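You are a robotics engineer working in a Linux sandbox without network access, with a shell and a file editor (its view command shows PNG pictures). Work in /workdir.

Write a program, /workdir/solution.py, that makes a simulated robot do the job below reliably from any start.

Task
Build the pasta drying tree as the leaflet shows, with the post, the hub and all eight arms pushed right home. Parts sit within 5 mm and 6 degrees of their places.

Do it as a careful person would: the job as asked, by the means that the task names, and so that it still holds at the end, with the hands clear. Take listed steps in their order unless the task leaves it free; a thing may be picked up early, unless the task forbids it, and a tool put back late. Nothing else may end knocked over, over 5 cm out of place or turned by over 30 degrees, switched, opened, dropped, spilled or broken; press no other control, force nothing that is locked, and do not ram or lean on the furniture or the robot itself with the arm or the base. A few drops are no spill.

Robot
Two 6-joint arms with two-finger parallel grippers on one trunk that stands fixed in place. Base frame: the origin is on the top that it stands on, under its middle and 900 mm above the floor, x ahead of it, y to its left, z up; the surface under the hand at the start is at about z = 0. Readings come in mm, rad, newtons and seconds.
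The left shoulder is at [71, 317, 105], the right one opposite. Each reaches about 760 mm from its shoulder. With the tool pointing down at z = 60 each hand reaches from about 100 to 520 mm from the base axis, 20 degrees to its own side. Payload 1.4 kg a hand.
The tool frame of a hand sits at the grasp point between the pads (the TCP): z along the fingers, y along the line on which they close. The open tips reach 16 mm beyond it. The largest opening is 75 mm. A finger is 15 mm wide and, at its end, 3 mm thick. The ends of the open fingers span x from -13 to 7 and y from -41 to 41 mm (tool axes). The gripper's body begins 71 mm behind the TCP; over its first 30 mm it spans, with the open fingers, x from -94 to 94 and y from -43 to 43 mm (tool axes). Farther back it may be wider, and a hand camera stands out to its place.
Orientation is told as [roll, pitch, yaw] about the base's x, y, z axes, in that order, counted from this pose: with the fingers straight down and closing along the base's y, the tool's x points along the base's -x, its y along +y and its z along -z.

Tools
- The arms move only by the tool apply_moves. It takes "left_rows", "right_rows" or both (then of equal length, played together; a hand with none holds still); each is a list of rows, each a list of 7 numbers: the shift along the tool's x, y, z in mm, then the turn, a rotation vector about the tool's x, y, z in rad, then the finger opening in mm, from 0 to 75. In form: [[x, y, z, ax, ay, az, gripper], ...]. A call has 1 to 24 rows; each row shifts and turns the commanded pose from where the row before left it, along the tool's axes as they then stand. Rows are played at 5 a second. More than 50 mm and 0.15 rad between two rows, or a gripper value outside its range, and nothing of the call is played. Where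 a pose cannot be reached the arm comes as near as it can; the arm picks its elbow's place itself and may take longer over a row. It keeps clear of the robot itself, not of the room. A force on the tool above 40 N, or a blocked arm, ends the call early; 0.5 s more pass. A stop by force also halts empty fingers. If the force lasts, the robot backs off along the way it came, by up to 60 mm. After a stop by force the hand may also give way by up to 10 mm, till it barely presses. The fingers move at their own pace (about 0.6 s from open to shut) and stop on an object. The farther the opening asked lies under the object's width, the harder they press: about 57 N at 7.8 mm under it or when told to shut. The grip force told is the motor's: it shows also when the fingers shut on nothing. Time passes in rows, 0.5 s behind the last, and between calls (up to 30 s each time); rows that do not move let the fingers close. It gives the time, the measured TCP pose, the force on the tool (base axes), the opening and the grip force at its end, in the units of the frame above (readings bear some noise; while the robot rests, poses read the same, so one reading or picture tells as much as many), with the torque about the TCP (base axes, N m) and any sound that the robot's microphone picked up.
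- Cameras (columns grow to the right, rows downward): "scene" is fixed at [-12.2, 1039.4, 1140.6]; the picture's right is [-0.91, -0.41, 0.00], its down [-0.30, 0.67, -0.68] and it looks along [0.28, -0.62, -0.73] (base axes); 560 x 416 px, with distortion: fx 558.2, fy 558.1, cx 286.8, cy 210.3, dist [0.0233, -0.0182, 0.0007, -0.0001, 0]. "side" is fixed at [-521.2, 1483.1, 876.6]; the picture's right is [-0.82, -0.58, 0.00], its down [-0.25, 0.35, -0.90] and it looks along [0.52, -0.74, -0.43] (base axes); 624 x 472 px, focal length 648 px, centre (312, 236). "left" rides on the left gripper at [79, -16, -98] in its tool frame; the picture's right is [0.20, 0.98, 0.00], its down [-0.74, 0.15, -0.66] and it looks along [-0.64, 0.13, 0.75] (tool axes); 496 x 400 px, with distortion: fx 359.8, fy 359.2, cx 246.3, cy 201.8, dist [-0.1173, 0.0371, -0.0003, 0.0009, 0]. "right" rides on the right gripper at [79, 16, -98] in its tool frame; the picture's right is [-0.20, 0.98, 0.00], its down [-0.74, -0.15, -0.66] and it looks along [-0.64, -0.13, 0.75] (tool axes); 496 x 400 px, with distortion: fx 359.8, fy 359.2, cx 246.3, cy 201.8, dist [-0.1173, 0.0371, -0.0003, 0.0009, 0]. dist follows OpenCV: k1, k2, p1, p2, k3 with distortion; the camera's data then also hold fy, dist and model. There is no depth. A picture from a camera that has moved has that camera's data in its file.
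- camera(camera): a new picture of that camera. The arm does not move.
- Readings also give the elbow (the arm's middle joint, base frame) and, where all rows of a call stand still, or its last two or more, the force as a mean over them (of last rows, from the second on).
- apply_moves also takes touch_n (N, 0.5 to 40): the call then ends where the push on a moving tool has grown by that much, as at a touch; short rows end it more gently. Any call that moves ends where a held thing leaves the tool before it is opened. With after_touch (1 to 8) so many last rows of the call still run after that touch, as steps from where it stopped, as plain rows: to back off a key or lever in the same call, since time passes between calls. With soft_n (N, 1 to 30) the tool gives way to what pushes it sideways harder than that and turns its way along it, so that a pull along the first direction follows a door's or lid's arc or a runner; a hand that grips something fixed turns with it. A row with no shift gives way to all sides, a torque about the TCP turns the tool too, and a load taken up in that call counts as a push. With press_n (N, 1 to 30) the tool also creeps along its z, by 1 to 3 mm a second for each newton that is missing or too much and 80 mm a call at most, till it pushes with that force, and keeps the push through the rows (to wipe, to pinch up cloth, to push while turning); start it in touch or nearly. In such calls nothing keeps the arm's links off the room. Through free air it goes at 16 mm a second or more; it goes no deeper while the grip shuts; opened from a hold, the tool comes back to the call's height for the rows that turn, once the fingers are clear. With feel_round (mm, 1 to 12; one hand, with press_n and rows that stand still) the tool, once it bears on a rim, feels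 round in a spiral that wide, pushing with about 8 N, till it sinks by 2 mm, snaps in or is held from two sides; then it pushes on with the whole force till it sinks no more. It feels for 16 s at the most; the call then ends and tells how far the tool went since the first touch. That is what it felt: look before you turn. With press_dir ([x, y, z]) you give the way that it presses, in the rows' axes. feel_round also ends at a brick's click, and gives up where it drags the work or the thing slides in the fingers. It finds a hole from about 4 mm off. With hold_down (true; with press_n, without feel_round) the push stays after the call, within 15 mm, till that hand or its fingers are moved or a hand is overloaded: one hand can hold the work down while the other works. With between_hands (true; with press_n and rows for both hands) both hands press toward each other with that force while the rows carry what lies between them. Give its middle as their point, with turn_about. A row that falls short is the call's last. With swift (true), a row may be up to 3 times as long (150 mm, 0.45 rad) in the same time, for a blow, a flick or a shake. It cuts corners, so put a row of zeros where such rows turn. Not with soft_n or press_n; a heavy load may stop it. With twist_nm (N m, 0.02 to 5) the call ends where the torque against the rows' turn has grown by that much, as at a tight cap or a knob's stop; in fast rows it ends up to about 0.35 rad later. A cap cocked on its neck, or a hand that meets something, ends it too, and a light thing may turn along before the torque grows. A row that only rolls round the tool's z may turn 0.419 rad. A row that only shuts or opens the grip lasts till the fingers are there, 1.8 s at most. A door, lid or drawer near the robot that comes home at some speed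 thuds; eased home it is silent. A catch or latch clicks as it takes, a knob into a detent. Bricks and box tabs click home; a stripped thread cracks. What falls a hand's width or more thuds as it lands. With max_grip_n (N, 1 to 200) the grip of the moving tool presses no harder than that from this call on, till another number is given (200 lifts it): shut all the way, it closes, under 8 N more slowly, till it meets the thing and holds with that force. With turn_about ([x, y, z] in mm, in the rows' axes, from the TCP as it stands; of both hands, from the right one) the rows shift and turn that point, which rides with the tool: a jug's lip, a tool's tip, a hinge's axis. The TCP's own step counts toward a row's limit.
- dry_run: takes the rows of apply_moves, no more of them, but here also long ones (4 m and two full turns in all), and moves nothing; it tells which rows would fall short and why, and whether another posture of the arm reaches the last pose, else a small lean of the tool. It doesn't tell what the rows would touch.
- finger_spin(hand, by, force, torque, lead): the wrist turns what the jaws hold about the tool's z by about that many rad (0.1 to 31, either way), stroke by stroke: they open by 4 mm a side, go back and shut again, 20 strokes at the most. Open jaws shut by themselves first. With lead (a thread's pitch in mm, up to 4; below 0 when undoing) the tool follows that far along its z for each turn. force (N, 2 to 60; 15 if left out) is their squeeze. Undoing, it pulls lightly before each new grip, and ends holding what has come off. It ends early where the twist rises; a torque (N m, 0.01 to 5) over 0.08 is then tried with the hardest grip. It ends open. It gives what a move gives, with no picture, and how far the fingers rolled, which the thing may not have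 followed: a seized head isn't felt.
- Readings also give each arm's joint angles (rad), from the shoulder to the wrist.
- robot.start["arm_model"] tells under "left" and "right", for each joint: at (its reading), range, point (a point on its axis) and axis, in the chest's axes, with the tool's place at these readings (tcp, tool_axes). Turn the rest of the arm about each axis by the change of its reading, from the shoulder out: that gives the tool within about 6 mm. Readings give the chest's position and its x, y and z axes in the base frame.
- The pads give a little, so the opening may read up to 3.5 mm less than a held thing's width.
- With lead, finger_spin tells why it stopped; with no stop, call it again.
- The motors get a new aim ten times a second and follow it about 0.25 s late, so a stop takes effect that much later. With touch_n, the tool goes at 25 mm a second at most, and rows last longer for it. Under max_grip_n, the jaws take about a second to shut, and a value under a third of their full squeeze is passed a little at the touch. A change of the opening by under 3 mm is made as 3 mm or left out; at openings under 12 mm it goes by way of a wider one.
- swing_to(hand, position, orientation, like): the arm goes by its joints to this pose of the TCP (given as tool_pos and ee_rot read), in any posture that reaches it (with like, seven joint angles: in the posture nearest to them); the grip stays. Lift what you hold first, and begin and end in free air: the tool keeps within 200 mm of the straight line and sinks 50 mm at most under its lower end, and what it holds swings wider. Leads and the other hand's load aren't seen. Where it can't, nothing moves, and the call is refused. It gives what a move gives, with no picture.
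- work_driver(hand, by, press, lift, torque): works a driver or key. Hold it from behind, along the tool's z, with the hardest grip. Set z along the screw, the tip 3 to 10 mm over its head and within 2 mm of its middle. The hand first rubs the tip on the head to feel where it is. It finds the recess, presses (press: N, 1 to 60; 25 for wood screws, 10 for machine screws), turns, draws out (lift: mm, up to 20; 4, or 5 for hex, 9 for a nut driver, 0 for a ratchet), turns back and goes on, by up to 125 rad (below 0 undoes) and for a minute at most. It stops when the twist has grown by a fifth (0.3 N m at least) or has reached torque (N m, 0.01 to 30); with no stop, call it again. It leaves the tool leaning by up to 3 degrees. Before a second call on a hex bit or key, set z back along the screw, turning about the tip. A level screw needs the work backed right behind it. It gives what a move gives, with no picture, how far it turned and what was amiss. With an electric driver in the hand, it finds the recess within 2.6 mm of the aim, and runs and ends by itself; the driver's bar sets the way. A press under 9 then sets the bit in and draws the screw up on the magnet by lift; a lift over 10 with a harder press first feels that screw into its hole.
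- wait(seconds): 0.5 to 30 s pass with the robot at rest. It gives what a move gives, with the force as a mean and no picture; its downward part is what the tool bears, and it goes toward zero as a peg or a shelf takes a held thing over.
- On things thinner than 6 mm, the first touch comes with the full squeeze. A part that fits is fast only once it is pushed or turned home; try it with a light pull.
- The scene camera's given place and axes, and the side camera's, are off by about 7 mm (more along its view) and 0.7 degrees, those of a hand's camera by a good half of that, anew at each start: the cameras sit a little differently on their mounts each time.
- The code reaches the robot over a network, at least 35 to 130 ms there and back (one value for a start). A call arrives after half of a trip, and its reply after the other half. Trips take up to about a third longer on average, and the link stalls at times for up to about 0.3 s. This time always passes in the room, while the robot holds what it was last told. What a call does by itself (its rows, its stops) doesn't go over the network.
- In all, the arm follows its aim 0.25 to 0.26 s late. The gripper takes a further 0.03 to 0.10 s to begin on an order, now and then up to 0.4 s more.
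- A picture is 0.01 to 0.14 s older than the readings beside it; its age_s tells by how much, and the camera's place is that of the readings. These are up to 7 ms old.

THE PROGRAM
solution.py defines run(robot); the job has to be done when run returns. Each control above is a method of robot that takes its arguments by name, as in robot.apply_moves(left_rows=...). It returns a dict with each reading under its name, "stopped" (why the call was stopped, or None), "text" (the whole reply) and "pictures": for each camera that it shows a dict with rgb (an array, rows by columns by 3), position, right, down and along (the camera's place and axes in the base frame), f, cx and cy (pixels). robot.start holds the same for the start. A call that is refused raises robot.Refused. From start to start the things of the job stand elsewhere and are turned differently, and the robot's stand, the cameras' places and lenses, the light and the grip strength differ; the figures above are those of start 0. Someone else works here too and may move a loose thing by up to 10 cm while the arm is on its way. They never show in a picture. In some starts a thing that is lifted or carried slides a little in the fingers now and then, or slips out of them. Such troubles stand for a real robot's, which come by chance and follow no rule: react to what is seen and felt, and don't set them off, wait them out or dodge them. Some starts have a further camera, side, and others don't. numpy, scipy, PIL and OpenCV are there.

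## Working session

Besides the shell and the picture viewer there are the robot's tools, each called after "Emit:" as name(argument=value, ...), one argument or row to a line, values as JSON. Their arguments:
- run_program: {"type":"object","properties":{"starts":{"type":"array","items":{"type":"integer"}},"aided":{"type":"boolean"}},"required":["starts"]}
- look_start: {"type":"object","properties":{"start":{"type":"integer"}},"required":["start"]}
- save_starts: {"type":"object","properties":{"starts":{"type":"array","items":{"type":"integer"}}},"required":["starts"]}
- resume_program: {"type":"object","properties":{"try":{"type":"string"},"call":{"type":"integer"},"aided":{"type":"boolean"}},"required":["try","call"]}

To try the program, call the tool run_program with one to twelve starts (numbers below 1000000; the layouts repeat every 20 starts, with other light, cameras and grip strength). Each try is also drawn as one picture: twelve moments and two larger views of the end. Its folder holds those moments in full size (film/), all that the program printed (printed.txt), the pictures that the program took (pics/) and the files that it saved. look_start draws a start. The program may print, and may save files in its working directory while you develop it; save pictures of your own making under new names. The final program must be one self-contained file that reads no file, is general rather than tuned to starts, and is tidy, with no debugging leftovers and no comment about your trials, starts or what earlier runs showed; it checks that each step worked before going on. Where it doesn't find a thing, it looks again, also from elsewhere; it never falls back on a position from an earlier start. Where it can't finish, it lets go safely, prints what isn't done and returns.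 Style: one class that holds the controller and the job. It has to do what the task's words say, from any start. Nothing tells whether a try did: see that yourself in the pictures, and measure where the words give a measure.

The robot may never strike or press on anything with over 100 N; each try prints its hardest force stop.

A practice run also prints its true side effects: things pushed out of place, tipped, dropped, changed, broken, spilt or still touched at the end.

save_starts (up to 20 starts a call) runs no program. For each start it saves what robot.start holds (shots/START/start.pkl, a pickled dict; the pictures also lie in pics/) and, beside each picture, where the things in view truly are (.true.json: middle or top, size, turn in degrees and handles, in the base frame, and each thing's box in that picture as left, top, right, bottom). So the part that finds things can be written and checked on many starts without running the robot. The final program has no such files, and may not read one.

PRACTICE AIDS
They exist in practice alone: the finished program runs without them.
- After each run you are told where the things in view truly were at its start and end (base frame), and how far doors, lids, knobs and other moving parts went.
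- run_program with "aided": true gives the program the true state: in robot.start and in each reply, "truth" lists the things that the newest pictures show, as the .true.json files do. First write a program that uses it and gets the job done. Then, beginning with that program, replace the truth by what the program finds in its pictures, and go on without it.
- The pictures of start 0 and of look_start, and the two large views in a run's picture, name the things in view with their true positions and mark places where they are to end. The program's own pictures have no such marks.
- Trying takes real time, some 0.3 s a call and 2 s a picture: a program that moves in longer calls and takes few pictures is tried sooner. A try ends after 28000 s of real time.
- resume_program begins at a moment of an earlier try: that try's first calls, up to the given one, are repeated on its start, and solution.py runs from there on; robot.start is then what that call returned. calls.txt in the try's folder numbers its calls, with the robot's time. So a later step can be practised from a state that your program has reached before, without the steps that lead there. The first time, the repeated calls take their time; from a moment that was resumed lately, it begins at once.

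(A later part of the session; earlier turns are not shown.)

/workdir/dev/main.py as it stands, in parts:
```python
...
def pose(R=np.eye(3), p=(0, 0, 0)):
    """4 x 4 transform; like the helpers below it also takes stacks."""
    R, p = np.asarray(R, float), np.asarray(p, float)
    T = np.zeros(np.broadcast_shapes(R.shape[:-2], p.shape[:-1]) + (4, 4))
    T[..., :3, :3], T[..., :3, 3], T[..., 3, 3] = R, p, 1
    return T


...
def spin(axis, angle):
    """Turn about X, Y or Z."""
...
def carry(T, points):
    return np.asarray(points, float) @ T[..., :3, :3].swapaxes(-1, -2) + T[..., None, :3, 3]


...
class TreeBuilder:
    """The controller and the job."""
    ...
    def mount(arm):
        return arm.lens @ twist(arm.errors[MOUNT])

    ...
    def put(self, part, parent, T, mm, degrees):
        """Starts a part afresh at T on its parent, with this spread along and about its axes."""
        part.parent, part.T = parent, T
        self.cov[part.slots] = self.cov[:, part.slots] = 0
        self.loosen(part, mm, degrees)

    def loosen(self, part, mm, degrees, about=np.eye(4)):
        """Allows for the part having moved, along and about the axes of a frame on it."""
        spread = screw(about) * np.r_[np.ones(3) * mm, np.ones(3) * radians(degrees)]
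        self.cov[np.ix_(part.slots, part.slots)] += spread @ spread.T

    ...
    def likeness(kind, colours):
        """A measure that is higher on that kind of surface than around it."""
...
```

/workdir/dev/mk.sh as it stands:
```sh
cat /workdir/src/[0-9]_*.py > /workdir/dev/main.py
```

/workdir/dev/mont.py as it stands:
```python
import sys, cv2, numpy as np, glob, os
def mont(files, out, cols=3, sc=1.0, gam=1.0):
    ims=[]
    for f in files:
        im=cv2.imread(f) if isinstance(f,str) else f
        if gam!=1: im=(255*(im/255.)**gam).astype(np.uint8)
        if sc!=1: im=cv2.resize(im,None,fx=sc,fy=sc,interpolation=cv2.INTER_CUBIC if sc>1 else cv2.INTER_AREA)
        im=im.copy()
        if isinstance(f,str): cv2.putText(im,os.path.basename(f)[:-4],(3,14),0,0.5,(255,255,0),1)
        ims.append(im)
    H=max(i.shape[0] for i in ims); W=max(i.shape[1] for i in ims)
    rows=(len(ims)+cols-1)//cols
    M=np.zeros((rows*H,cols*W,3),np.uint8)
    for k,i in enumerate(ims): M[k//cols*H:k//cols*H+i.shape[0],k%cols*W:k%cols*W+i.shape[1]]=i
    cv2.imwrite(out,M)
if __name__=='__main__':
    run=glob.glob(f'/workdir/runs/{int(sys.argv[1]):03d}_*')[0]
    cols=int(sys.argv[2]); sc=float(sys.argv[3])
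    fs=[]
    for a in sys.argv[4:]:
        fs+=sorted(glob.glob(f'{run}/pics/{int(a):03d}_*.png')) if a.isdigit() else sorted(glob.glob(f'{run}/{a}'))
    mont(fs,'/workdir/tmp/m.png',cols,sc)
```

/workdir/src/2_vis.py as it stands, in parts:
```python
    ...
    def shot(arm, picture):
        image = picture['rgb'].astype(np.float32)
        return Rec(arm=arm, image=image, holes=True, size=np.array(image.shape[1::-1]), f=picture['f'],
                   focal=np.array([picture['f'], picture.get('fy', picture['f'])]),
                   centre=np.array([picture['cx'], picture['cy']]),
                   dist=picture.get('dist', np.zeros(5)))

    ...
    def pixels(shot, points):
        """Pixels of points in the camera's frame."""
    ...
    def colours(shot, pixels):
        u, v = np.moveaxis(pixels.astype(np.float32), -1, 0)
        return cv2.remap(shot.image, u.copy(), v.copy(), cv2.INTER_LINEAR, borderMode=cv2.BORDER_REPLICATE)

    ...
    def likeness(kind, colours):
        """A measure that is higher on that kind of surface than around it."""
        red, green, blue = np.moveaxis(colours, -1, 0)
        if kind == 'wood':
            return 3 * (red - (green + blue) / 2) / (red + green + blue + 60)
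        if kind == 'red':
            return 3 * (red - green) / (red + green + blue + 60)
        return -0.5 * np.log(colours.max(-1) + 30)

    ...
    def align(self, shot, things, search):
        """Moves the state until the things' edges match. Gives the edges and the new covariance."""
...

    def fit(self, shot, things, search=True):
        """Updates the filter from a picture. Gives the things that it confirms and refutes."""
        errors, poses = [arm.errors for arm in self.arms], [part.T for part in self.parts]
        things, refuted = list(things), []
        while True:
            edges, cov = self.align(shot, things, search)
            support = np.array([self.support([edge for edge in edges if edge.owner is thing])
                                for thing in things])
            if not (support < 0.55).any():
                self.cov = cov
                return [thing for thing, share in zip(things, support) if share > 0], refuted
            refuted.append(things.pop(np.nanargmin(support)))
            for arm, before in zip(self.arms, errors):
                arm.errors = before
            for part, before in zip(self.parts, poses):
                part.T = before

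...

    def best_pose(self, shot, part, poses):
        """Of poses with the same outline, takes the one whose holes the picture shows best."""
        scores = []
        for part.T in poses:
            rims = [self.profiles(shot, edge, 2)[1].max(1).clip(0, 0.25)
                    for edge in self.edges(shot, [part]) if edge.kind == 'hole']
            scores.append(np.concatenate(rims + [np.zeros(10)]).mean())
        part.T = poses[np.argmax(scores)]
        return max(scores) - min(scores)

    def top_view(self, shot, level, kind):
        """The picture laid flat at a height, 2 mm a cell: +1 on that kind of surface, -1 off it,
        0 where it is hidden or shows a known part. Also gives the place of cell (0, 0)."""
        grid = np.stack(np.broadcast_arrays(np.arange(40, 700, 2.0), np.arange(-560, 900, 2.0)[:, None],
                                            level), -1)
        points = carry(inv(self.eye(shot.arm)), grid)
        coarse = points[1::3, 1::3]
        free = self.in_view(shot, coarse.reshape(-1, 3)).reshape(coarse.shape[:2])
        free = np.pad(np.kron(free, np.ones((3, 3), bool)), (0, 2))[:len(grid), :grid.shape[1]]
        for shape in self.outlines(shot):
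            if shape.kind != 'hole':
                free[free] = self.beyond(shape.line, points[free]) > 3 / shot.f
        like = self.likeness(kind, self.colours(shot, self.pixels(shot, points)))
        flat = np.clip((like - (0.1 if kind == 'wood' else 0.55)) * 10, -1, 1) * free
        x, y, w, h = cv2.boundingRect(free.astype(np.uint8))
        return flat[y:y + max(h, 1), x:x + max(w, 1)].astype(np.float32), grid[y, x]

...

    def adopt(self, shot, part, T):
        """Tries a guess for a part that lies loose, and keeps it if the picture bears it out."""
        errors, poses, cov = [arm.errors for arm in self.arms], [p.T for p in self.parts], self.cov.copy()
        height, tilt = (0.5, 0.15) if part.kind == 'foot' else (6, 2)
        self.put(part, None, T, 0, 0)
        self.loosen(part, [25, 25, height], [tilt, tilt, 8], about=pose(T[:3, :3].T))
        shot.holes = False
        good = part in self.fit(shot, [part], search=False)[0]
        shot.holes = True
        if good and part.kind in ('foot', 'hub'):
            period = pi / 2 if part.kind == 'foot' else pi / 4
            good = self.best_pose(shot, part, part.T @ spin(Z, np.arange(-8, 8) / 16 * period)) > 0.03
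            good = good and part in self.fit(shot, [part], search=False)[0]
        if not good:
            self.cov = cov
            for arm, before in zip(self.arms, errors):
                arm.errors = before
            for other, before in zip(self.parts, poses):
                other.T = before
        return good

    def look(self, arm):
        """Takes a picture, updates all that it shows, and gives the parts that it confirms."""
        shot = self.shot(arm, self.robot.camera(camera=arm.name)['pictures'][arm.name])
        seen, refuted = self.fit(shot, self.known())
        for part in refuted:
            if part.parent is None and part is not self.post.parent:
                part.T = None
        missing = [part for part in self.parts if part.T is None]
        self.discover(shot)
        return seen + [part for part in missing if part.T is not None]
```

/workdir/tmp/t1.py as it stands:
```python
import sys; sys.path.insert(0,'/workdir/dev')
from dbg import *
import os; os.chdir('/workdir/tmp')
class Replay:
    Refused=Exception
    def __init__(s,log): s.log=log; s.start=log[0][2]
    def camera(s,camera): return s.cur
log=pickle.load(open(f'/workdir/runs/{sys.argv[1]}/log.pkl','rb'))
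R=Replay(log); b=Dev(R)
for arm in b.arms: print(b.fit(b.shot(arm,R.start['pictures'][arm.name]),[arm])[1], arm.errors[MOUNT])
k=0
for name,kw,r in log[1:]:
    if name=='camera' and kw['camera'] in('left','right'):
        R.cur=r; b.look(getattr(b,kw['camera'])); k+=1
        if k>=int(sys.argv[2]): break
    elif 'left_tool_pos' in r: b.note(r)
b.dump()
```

View /workdir/tmp/m.png

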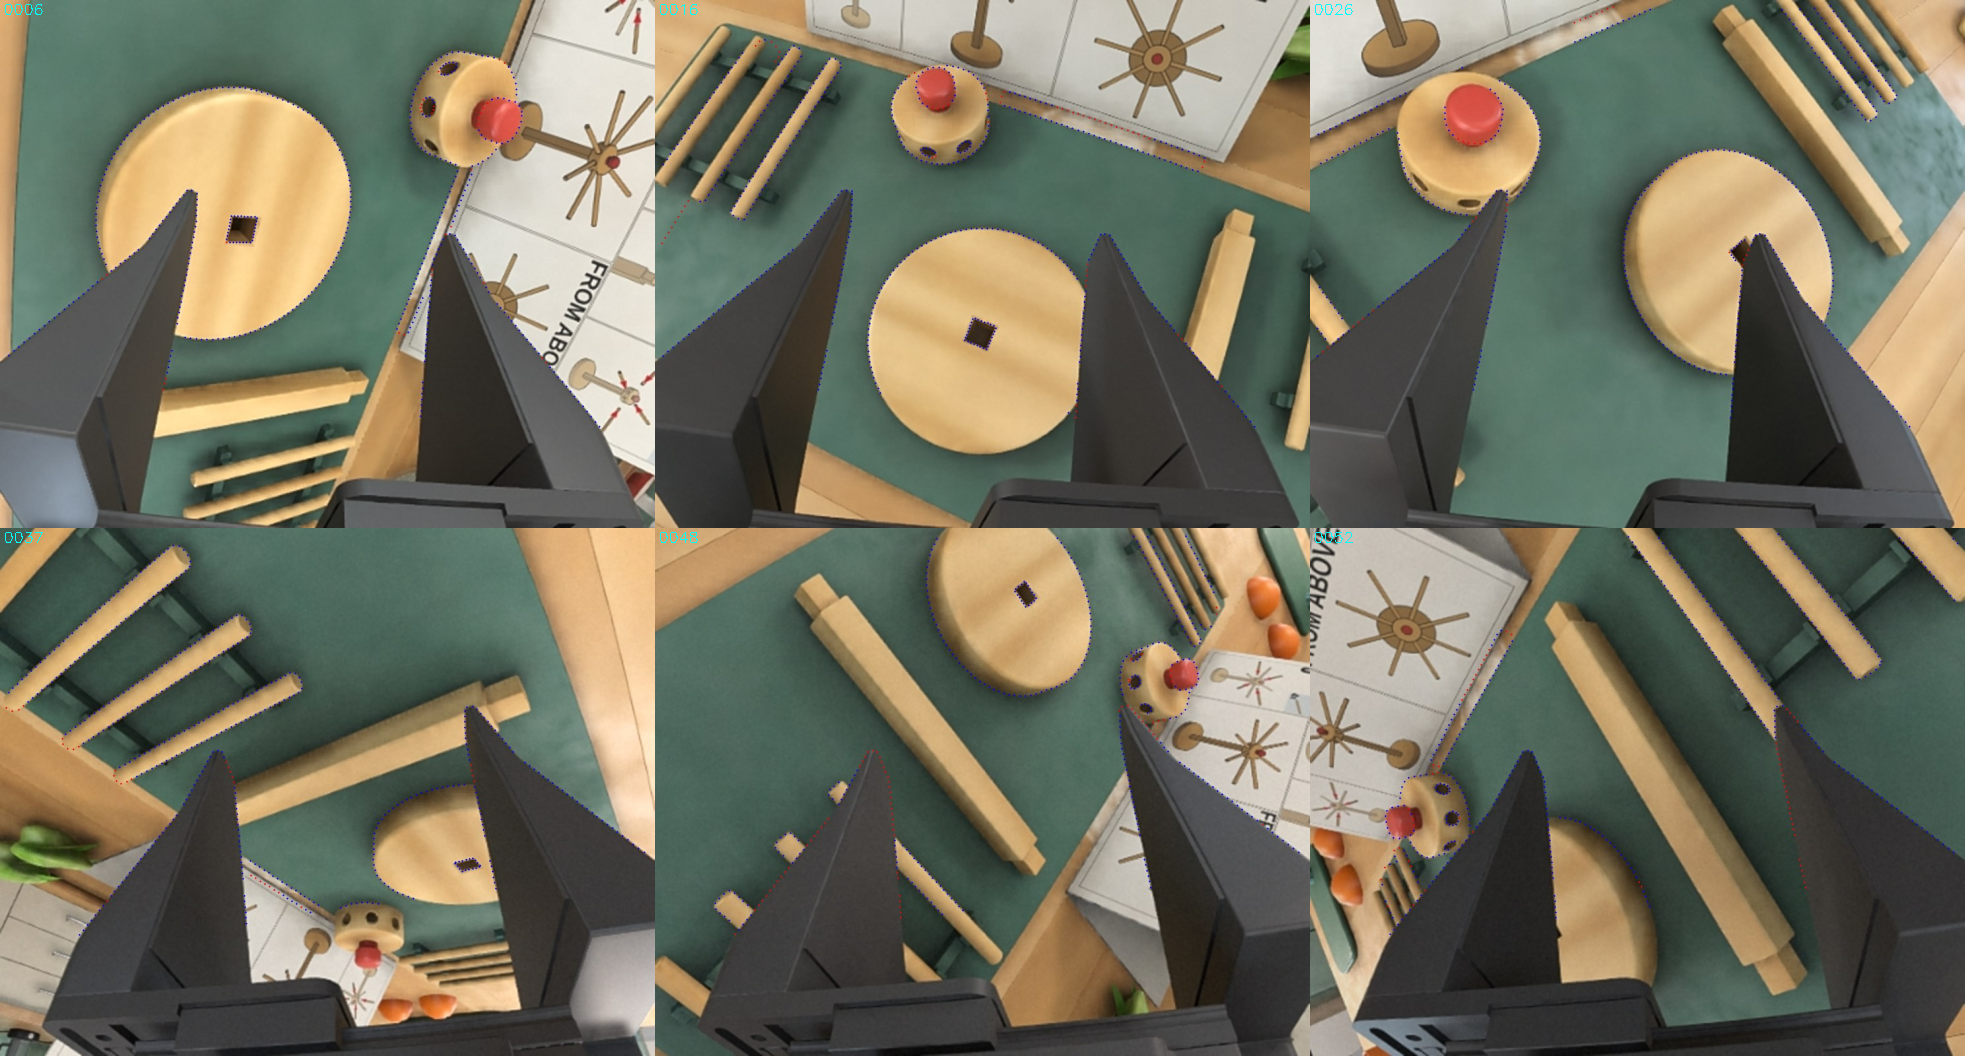

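```bash
cd /workdir/src; python3 - <<'EOF'
s=open('2_vis.py').read()
a=s.index("    def fit(self"); b=s.index("    def best_pose")
s=s[:a]+'''    def snapshot(self):
        return self.cov.copy(), [arm.errors for arm in self.arms], [part.T for part in self.parts]

    def restore(self, snapshot):
        self.cov = snapshot[0].copy()
        for arm, errors in zip(self.arms, snapshot[1]):
            arm.errors = errors
        for part, T in zip(self.parts, snapshot[2]):
            part.T = T

    def fit(self, shot, things, search=True, strict=False):
        """Updates the filter from a picture. Gives the things that it confirms and refutes."""
        before, things, refuted = self.snapshot(), list(things), []
        while True:
            edges, cov = self.align(shot, things, search)
            support = np.array([self.support(thing, edges, strict) for thing in things])
            if not (support < (0.8 if strict else 0.55)).any():
                self.cov = cov
                return [thing for thing, share in zip(things, support) if share > 0], refuted
            refuted.append(things.pop(np.nanargmin(support)))
            self.restore(before)

    @staticmethod
    def support(thing, edges, strict):
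        """The share of a thing's outline that is there, leaving out wood seen against wood.
        A bar's sides fit anywhere along it, so its ends count apart."""
        hits, counts = np.zeros(2), np.zeros(2)
        for edge in (edge for edge in edges if edge.owner is thing):
            hit = edge.found & (abs(edge.offset) < 0.8 + edge.noise)
            counted = hit | ~edge.wooden.all(1) if edge.kind == 'wood' else hit
            end = abs(edge.J[:, thing.slots[2]]) > 0.25 if thing.kind in ('post', 'rod') else hit
            hits += hit.sum(), (hit & end).sum()
            counts += counted.sum(), (counted & end).sum()
        if counts[0] < (30 if strict else 12):
            return np.nan
        if hits[1] < 2 and (strict or counts[1] > 5):
            return 0
        return hits[0] / counts[0]

'''+s[b:]
s=s.replace('''        flat = np.clip((like - (0.1 if kind == 'wood' else 0.55)) * 10, -1, 1) * free
''','''        if kind == 'wood':
            flat = free * (np.clip(10 * like - 0.5, 0, 1) + np.clip(10 * like + 0.7, -1, 0))
        else:
            flat = free * np.clip(10 * like - 5.5, -1, 1)
''')
s=s.replace("""+1 on that kind of surface, -1 off it,
        0 where it is hidden or shows a known part.""","""+1 on that kind of surface, -1 on
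        its ground, 0 where it is hidden or shows a known part.""")
a=s.index("    def adopt(self"); b=s.index("    def look(self")
s=s[:a]+'''    def adopt(self, shot, part, T):
        """Tries a guess for a part that lies loose, and keeps it if the picture bears it out."""
        before = self.snapshot()
        height, tilt = (0.5, 0.15) if part.kind == 'foot' else (6, 2)
        self.put(part, None, T, 0, 0)
        self.loosen(part, [25, 25, height], [tilt, tilt, 8], about=pose(T[:3, :3].T))
        shot.holes = False
        good = part in self.fit(shot, [part], search=False, strict=True)[0]
        shot.holes = True
        if good and part.kind in ('foot', 'hub'):
            period = pi / 2 if part.kind == 'foot' else pi / 4
            good = self.best_pose(shot, part, part.T @ spin(Z, np.arange(-8, 8) / 16 * period)) > 0.03
            good = good and part in self.fit(shot, [part], search=False)[0]
        if not good:
            self.restore(before)
        return good

'''+s[b:]
open('2_vis.py','w').write(s)
EOF
sh ../dev/mk.sh; cd /workdir; export OMP_NUM_THREADS=1; python3 tmp/t1.py 005_start1 60 > tmp/o1.txt & cd /workdir; mkdir -p tmp/b; sed "s#/workdir/tmp'#/workdir/tmp/b'#" tmp/t1.py > tmp/t1b.py; OMP_NUM_THREADS=1 python3 tmp/t1b.py 005_start9 60 > tmp/o9.txt; wait; grep -E "new|LOST|^  " tmp/o1.txt tmp/o9.txt | cut -c1-220
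```

```text
tmp/o1.txt:look 1 l foot0:new  1.8s
tmp/o1.txt:look 4 l foot0:2.4 rod3:new  1.3s
tmp/o1.txt:look 5 l foot0:0.4 hub2:new rod3:1.9  2.4s
tmp/o1.txt:look 16 l foot0:1.1 post1:new hub2:1.8 rod3:2.0  1.9s
tmp/o1.txt:look 24 l foot0:1.0 post1:1.3 rod4:new  1.0s
tmp/o1.txt:look 37 r foot0:7.4 post1:8.0 rod4:9.9 rod5:new rod6:new  1.2s
tmp/o1.txt:   foot 0 [334.36 170.02   7.84] z [ 0. -0.  1.] x [ 1.    0.01 -0.  ] sd [1.11 1.38 0.47 0.13 0.14 0.52]
tmp/o1.txt:   post 1 [368.55  19.45  20.72] z [-1.    0.01 -0.  ] x [ 0. -0. -1.] sd [0.57 1.31 1.81 0.41 0.15 0.19]
tmp/o1.txt:   hub 2 [495.1  274.82   9.18] z [ 0. -0.  1.] x [ 0.99  0.15 -0.  ] sd [1.06 1.54 0.68 0.15 0.17 0.44]
tmp/o1.txt:   rod 3 [430.44 393.48  26.25] z [ 1.   -0.01 -0.  ] x [-0.    0.01 -1.  ] sd [0.8  1.34 1.64 0.42 0.2  1.86]
tmp/o1.txt:   rod 4 [428.18 -56.61  24.73] z [ 1. -0.  0.] x [ 0.    0.05 -1.  ] sd [0.71 1.32 2.28 0.41 0.15 1.65]
tmp/o1.txt:   rod 5 [ 427.88 -144.86   24.7 ] z [ 1. -0. -0.] x [-0.   -0.01 -1.  ] sd [0.89 1.33 2.86 0.42 0.22 1.88]
tmp/o1.txt:   rod 6 [ 428.18 -100.74   24.76] z [ 1. -0.  0.] x [ 0.   -0.01 -1.  ] sd [0.79 1.33 2.57 0.42 0.2  1.79]
tmp/o1.txt:   left [[-0.77, 0.21, -0.18, -3.99, 0.1, -0.09], [0.0, 0.09, 0.14, 0.37, 1.11, -0.01], [0.0, 0.01, -0.0, 0.17, 0.17, -0.03], [-0.11, -0.05, -0.01, 0.01, 0.01, -0.04], [0.0, 0.0, -0.0, -0.0, 0.0, -0.0]] [-3.67
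tmp/o1.txt:   right [[-0.43, 0.2, 0.44, 0.1, 0.33, -2.57], [0.0, 0.05, 0.02, 0.48, 0.83, 0.06], [0.0, 0.01, 0.01, 0.09, 0.14, 0.14], [-0.08, -0.04, 0.01, -0.02, 0.02, -0.02], [0.0, 0.0, 0.0, -0.0, -0.0, 0.01]] [ 9.98  3.
tmp/o9.txt:look 1 l foot0:new  3.0s
tmp/o9.txt:look 8 l foot0:0.3 hub2:new  2.5s
tmp/o9.txt:look 24 l foot0:1.2 post1:new hub2:1.4  2.0s
tmp/o9.txt:look 27 l foot0:0.3 LOST ['post 1'] 1.6s
tmp/o9.txt:   foot 0 [274.27 261.65   8.06] z [0. 0. 1.] x [ 1.    0.02 -0.  ] sd [3.19 2.11 0.49 0.14 0.14 0.59]
tmp/o9.txt:   hub 2 [391.26 406.     9.33] z [-0.  0.  1.] x [ 1.   -0.01  0.  ] sd [3.54 2.05 0.69 0.17 0.18 0.53]
tmp/o9.txt:   left [[0.26, 0.34, -0.67, 0.55, -2.89, -0.35], [0.0, -0.0, -0.02, 0.49, 0.42, 0.01], [0.0, 0.01, -0.02, 0.09, 0.17, 0.03], [-0.1, -0.02, 0.01, -0.0, -0.03, -0.01], [0.0, 0.0, -0.0, 0.0, 0.0, 0.0]] [-1.21 -3
tmp/o9.txt:   right [[-0.32, 0.58, 0.14, -0.2, -0.22, -0.81], [0.0, 0.03, 0.0, 0.47, 0.51, 0.03], [0.0, 0.02, 0.0, 0.02, 0.12, 0.07], [-0.08, -0.01, 0.03, 0.01, 0.02, -0.02], [-0.0, -0.0, -0.0, -0.0, -0.0, 0.0]] [-5.58 -
```

```bash
cd /workdir; python3 - <<'EOF'
import sys; sys.path.insert(0,'/workdir/dev')
from mont import mont
mont(['/workdir/tmp/b/ov/%04d.jpg'%k for k in (5,16,27,37,48,52)],'/workdir/tmp/m.png',3,0.6)
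import pickle,numpy as np,cv2
from main import TreeBuilder as B
for i in range(20):
    s=pickle.load(open(f'shots/{i}/start.pkl','rb')); t=''
    for h in('left','right'):
        im=cv2.blur(s['pictures'][h]['rgb'],(5,5)).astype(float); L=B.likeness('wood',im); br=im.sum(2)
        g=(im[...,1]>im[...,0]*1.12)&(im[...,1]>50); 
        t+='  %s green %s %s finger %.2f'%(h,np.median(im[g],0) if g.sum()>500 else None,np.percentile(L[g],[10,50,90]).round(2) if g.sum()>500 else None,np.median(L[370:,200:300]))
    print(i,t)
EOF
```

```text
0   left green [ 90. 116.  99.] [-0.15 -0.13 -0.09] finger 0.43  right green [82. 99. 77.] [-0.09 -0.07  0.04] finger 0.11
1   left green [ 82. 111.  96.] [-0.21 -0.18 -0.12] finger 0.03  right green [57. 77. 63.] [-0.19 -0.17 -0.01] finger 0.04
2   left green [ 90. 126. 115.] [-0.25 -0.23 -0.16] finger 0.02  right green [70. 89. 75.] [-0.15 -0.13 -0.01] finger 0.04
3   left green [ 92. 122. 105.] [-0.18 -0.17 -0.12] finger 0.04  right green None None finger 0.44
4   left green [ 89. 122. 110.] [-0.23 -0.21 -0.16] finger 0.41  right green [ 82. 102.  86.] [-0.15 -0.12 -0.01] finger 0.02
5   left green [ 94. 116.  95.] [-0.12 -0.1  -0.07] finger 0.49  right green [79. 94. 74.] [-0.07 -0.05  0.01] finger 0.23
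6   left green [107. 137. 121.] [-0.17 -0.15 -0.11] finger 0.08  right green [77. 99. 81.] [-0.16 -0.13  0.02] finger 0.04
7   left green [ 88. 118. 104.] [-0.22 -0.19 -0.13] finger 0.35  right green [ 82. 105.  88.] [-0.16 -0.12  0.  ] finger 0.03
8   left green [110. 144. 116.] [-0.15 -0.13 -0.09] finger 0.10  right green [120. 167.  73.] [-0.04 -0.01  0.02] finger 0.04
9   left green [ 91. 121. 101.] [-0.17 -0.15 -0.11] finger 0.17  right green [104. 140.  52.] [0.05 0.09 0.12] finger 0.24
10   left green [69. 88. 72.] [-0.14 -0.09 -0.04] finger 0.01  right green [70. 87. 68.] [-0.1  -0.08  0.04] finger 0.05
11   left green [ 95. 127. 109.] [-0.18 -0.17 -0.12] finger 0.34  right green [ 83. 103.  81.] [-0.12 -0.09  0.05] finger 0.12
12   left green [ 82. 111.  96.] [-0.2  -0.18 -0.14] finger 0.40  right green [116. 161.  75.] [-0.04 -0.02  0.05] finger 0.08
13   left green [ 89. 108.  88.] [-0.09 -0.07 -0.05] finger 0.57  right green [ 95. 113.  83.] [-0.06 -0.04  0.11] finger 0.15
14   left green [107. 137. 113.] [-0.14 -0.12 -0.08] finger 0.12  right green [102. 135.  52.] [-0.09  0.06  0.12] finger 0.16
15   left green [ 94. 129. 124.] [-0.25 -0.23 -0.19] finger 0.14  right green [74. 97. 82.] [-0.17 -0.15  0.01] finger 0.11
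16   left green [ 87. 125. 116.] [-0.28 -0.26 -0.2 ] finger 0.26  right green None None finger 0.41
17   left green [ 86. 107.  87.] [-0.12 -0.1  -0.07] finger 0.17  right green [79. 95. 75.] [-0.08 -0.06  0.08] finger 0.17
18   left green [104. 138. 113.] [-0.16 -0.15 -0.1 ] finger 0.05  right green [126. 180.  87.] [-0.08 -0.06  0.01] finger 0.08
19   left green [ 96. 125. 114.] [-0.2  -0.18 -0.15] finger 0.09  right green [70. 90. 73.] [-0.15 -0.13  0.02] finger 0.08
```

View /workdir/tmp/m.png

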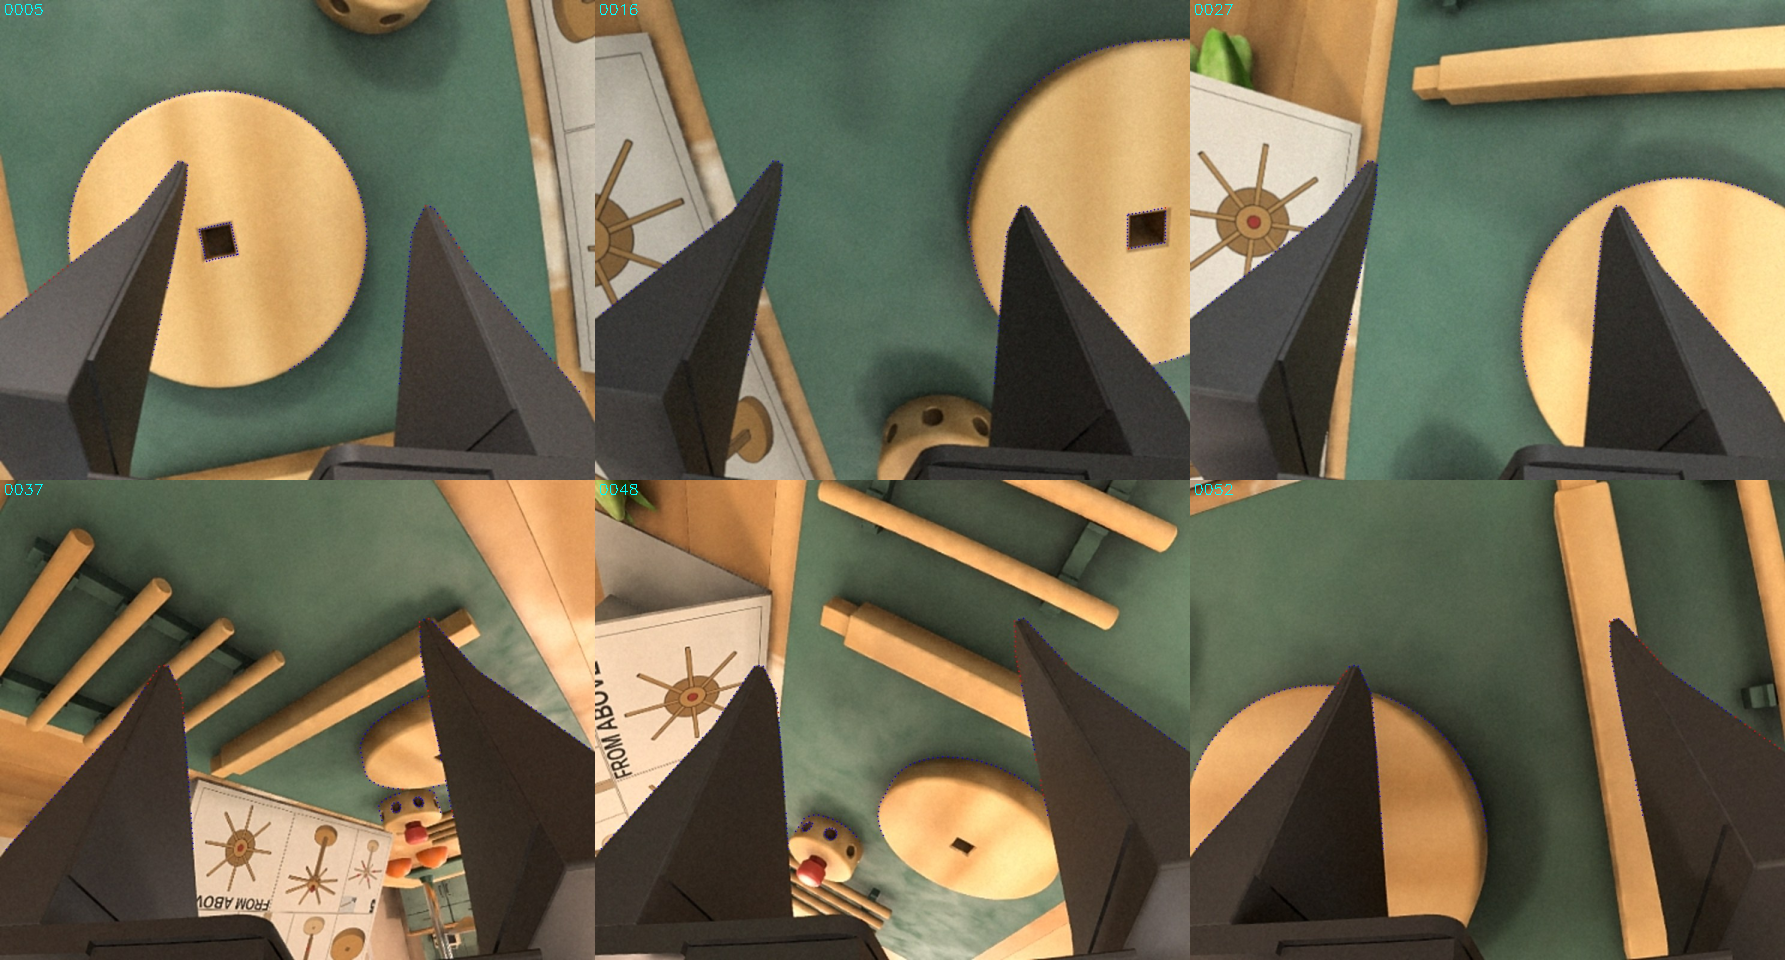

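```bash
cd /workdir; cat > tmp/wb.py <<'EOF'
import sys; sys.path.insert(0,'/workdir/dev')
from dbg import *
class R: pass
for i in range(20):
    R.start=pickle.load(open(f'shots/{i}/start.pkl','rb')); b=TreeBuilder(R); t=''
    for arm in b.arms:
        sh=b.shot(arm,R.start['pictures'][arm.name]); ok=b.fit(sh,[arm])[0]
        P=np.array([[7,s*(37.5+y),z] for s in(-1,1) for z in np.linspace(-48,-25,8) for y in np.linspace(5,11,4)])
        px=b.pixels(sh,carry(inv(b.mount(arm)),P)); c=np.median(b.colours(sh,px[None])[0],0)
        im=cv2.blur(sh.image,(5,5)); L0=b.likeness('wood',im); g=(im[...,1]>im[...,0]*1.12)&(im[...,1]>60)&(im[...,2]>im[...,1]*.72); w=(L0>.2)&(im.sum(2)>450)
        L=b.likeness('wood',im*c.mean()/c)
        t+='  %s %s fing %s green %.2f>%.2f wood %.2f>%.2f'%(arm.name[0],len(ok),c,np.median(L0[g]) if g.sum()>500 else np.nan,np.median(L[g]) if g.sum()>500 else np.nan,np.median(L0[w]),np.median(L[w]))
    print(i,t)
EOF
export OMP_NUM_THREADS=1; python3 tmp/wb.py
```

```text
0   l 1 fing [65.05 58.91 56.01] green -0.13>-0.23 wood 0.39>0.27  r 1 fing [71.02 63.17 56.55] green -0.08>-0.20 wood 0.47>0.31
1   l 1 fing [67.9  66.28 64.  ] green -0.18>-0.21 wood 0.36>0.33  r 1 fing [53.82 51.48 49.05] green -0.18>-0.22 wood 0.29>0.23
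2   l 1 fing [69.66 72.26 72.  ] green -0.24>-0.21 wood 0.30>0.33  r 1 fing [62.88 60.06 56.17] green -0.13>-0.19 wood 0.40>0.33
3   l 1 fing [50.52 47.9  43.53] green -0.17>-0.24 wood 0.33>0.24  r 1 fing [62.4  52.53 44.58] green nan>nan wood 0.43>0.19
4   l 1 fing [82.5  84.14 86.48] green -0.21>-0.18 wood 0.36>0.39  r 1 fing [70.2  66.24 66.99] green -0.13>-0.17 wood 0.41>0.35
5   l 1 fing [52.84 45.8  38.56] green -0.10>-0.27 wood 0.44>0.23  r 1 fing [51.07 43.05 35.67] green -0.06>-0.25 wood 0.47>0.23
6   l 1 fing [69.92 63.41 59.1 ] green -0.15>-0.26 wood 0.36>0.24  r 1 fing [59.59 53.68 46.52] green -0.14>-0.27 wood 0.37>0.21
7   l 1 fing [94.51 94.32 97.62] green -0.19>-0.18 wood 0.36>0.37  r 1 fing [89.07 84.23 81.98] green -0.14>-0.19 wood 0.43>0.37
8   l 1 fing [85.4  80.39 72.93] green -0.13>-0.22 wood 0.42>0.32  r 1 fing [55.62 53.26 48.46] green nan>nan wood 0.37>0.30
9   l 1 fing [63.69 57.11 50.61] green -0.15>-0.28 wood 0.42>0.27  r 1 fing [60.98 49.76 40.96] green nan>nan wood 0.53>0.26
10   l 1 fing [73.86 73.1  71.68] green -0.09>-0.11 wood 0.41>0.39  r 1 fing [80.93 76.33 71.57] green -0.08>-0.15 wood 0.47>0.39
11   l 1 fing [60.36 56.3  51.57] green -0.17>-0.25 wood 0.34>0.23  r 1 fing [56.57 48.95 41.76] green -0.10>-0.26 wood 0.43>0.22
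12   l 1 fing [53.76 50.04 45.19] green -0.18>-0.27 wood 0.38>0.27  r 1 fing [52.88 48.07 41.81] green nan>nan wood 0.39>0.24
13   l 1 fing [49.72 44.68 40.39] green -0.07>-0.19 wood 0.45>0.31  r 1 fing [55.45 45.06 37.34] green -0.06>-0.28 wood 0.47>0.19
14   l 1 fing [60.37 54.41 46.75] green -0.12>-0.26 wood 0.40>0.23  r 1 fing [59.44 51.88 43.18] green nan>nan wood 0.44>0.23
15   l 1 fing [45.87 41.51 38.33] green -0.23>-0.33 wood 0.30>0.17  r 1 fing [43.4  38.33 31.97] green -0.16>-0.31 wood 0.36>0.17
16   l 1 fing [78.62 82.5  85.74] green -0.26>-0.21 wood 0.31>0.37  r 1 fing [72.16 70.55 68.91] green nan>nan wood 0.42>0.39
17   l 1 fing [59.04 50.13 42.81] green -0.10>-0.28 wood 0.48>0.26  r 1 fing [58.85 49.42 41.61] green -0.06>-0.25 wood 0.49>0.25
18   l 1 fing [62.92 60.71 54.91] green -0.15>-0.21 wood 0.38>0.30  r 1 fing [61.74 59.91 52.94] green nan>nan wood 0.38>0.30
19   l 1 fing [58.57 52.35 49.3 ] green -0.18>-0.29 wood 0.35>0.22  r 1 fing [47.05 41.03 36.2 ] green -0.14>-0.28 wood 0.35>0.17
```

```bash
cd /workdir && ls -la . src dev tmp runs | head -120 && wc -l src/*.py
```

```text
.:
total 40
drwxr-xr-x  9 agent agent 4096 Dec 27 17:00 .
drwxr-xr-x 22 root  root  4096 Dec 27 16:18 ..
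drwxr-xr-x  3 agent agent 4096 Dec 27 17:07 dev
drwxr-xr-x  2 agent agent 4096 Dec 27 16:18 pics
drwxr-xr-x  9 agent agent 4096 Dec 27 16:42 runs
drwxr-xr-x 22 agent agent 4096 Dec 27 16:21 shots
-rw-r--r--  1 agent agent 1087 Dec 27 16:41 solution.py
drwxr-xr-x  2 agent agent 4096 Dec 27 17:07 src
drwxr-xr-x  3 agent agent 4096 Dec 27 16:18 start0
drwxr-xr-x  5 agent agent 4096 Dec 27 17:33 tmp

dev:
total 144
drwxr-xr-x 3 agent agent  4096 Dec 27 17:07 .
drwxr-xr-x 9 agent agent  4096 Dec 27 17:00 ..
drwxr-xr-x 2 agent agent  4096 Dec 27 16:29 __pycache__
-rw-r--r-- 1 agent agent  1479 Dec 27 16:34 an1.py
-rw-r--r-- 1 agent agent  2400 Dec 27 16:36 an2.py
-rw-r--r-- 1 agent agent  3458 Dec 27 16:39 an3.py
-rw-r--r-- 1 agent agent  2499 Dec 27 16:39 an4.py
-rw-r--r-- 1 agent agent  2855 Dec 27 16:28 body.py
-rw-r--r-- 1 agent agent  1198 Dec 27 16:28 cam.py
-rw-r--r-- 1 agent agent  3332 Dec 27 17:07 dbg.py
-rw-r--r-- 1 agent agent  4535 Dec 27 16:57 fing.py
-rw-r--r-- 1 agent agent  7238 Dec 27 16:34 fit.py
-rw-r--r-- 1 agent agent  3108 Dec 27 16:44 k2.py
-rw-r--r-- 1 agent agent  2793 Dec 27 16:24 kin.py
-rw-r--r-- 1 agent agent 46127 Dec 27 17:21 main.py
-rw-r--r-- 1 agent agent    51 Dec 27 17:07 mk.sh
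-rw-r--r-- 1 agent agent  1078 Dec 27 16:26 mont.py
-rw-r--r-- 1 agent agent  1974 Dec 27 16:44 st1.py
-rw-r--r-- 1 agent agent  1772 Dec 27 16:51 st2.py
-rw-r--r-- 1 agent agent  1783 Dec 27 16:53 st3.py
-rw-r--r-- 1 agent agent  1015 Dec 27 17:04 st4.py
-rw-r--r-- 1 agent agent  1790 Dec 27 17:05 st5.py
-rw-r--r-- 1 agent agent  3437 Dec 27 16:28 xp.py

runs:
total 36
drwxr-xr-x 9 agent agent 4096 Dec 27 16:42 .
drwxr-xr-x 9 agent agent 4096 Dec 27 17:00 ..
drwxr-xr-x 3 agent agent 4096 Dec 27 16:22 002_start4
drwxr-xr-x 4 agent agent 4096 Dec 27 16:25 003_start1
drwxr-xr-x 4 agent agent 4096 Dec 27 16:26 004_start1
drwxr-xr-x 4 agent agent 4096 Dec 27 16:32 005_start1
drwxr-xr-x 4 agent agent 4096 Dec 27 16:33 005_start9
drwxr-xr-x 4 agent agent 4096 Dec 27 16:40 006_start1
drwxr-xr-x 4 agent agent 4096 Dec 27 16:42 007_start1

src:
total 60
drwxr-xr-x 2 agent agent  4096 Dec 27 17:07 .
drwxr-xr-x 9 agent agent  4096 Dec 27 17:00 ..
-rw-r--r-- 1 agent agent  6739 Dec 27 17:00 0_head.py
-rw-r--r-- 1 agent agent  8060 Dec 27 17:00 1_kin.py
-rw-r--r-- 1 agent agent 19798 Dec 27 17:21 2_vis.py
-rw-r--r-- 1 agent agent 10721 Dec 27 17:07 3_move.py
-rw-r--r-- 1 agent agent   809 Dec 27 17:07 4_job.py

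tmp:
total 150208
drwxr-xr-x 5 agent agent     4096 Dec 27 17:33 .
drwxr-xr-x 9 agent agent     4096 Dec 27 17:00 ..
-rw-r--r-- 1 agent agent 34807783 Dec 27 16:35 005_start1.pkl
-rw-r--r-- 1 agent agent 34807814 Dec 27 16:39 005_start1b.pkl
-rw-r--r-- 1 agent agent 34723669 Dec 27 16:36 005_start9.pkl
-rw-r--r-- 1 agent agent 34723700 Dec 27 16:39 005_start9b.pkl
drwxr-xr-x 4 agent agent     4096 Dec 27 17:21 b
-rw-r--r-- 1 agent agent      393 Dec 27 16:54 f1.py
-rw-r--r-- 1 agent agent     1172 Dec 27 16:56 fr.py
-rw-r--r-- 1 agent agent  2287581 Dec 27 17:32 m.png
-rw-r--r-- 1 agent agent  2358376 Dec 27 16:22 m0.png
-rw-r--r-- 1 agent agent   691886 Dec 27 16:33 m1.png
-rw-r--r-- 1 agent agent  2278301 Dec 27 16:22 m12.png
-rw-r--r-- 1 agent agent   819941 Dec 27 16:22 m18.png
-rw-r--r-- 1 agent agent  2413162 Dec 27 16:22 m6.png
-rw-r--r-- 1 agent agent     3888 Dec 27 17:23 o1.txt
-rw-r--r-- 1 agent agent     2491 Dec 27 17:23 o9.txt
drwxr-xr-x 2 agent agent     4096 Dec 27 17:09 ov
drwxr-xr-x 2 agent agent     4096 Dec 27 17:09 st
-rw-r--r-- 1 agent agent      655 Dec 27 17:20 t1.py
-rw-r--r-- 1 agent agent      657 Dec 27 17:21 t1b.py
-rw-r--r-- 1 agent agent      910 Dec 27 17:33 wb.py
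-rw-r--r-- 1 agent agent  2003528 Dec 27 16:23 z.png
-rw-r--r-- 1 agent agent  1821315 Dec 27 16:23 z2.png
  167 src/0_head.py
  168 src/1_kin.py
  365 src/2_vis.py
  194 src/3_move.py
   20 src/4_job.py
  914 total
```

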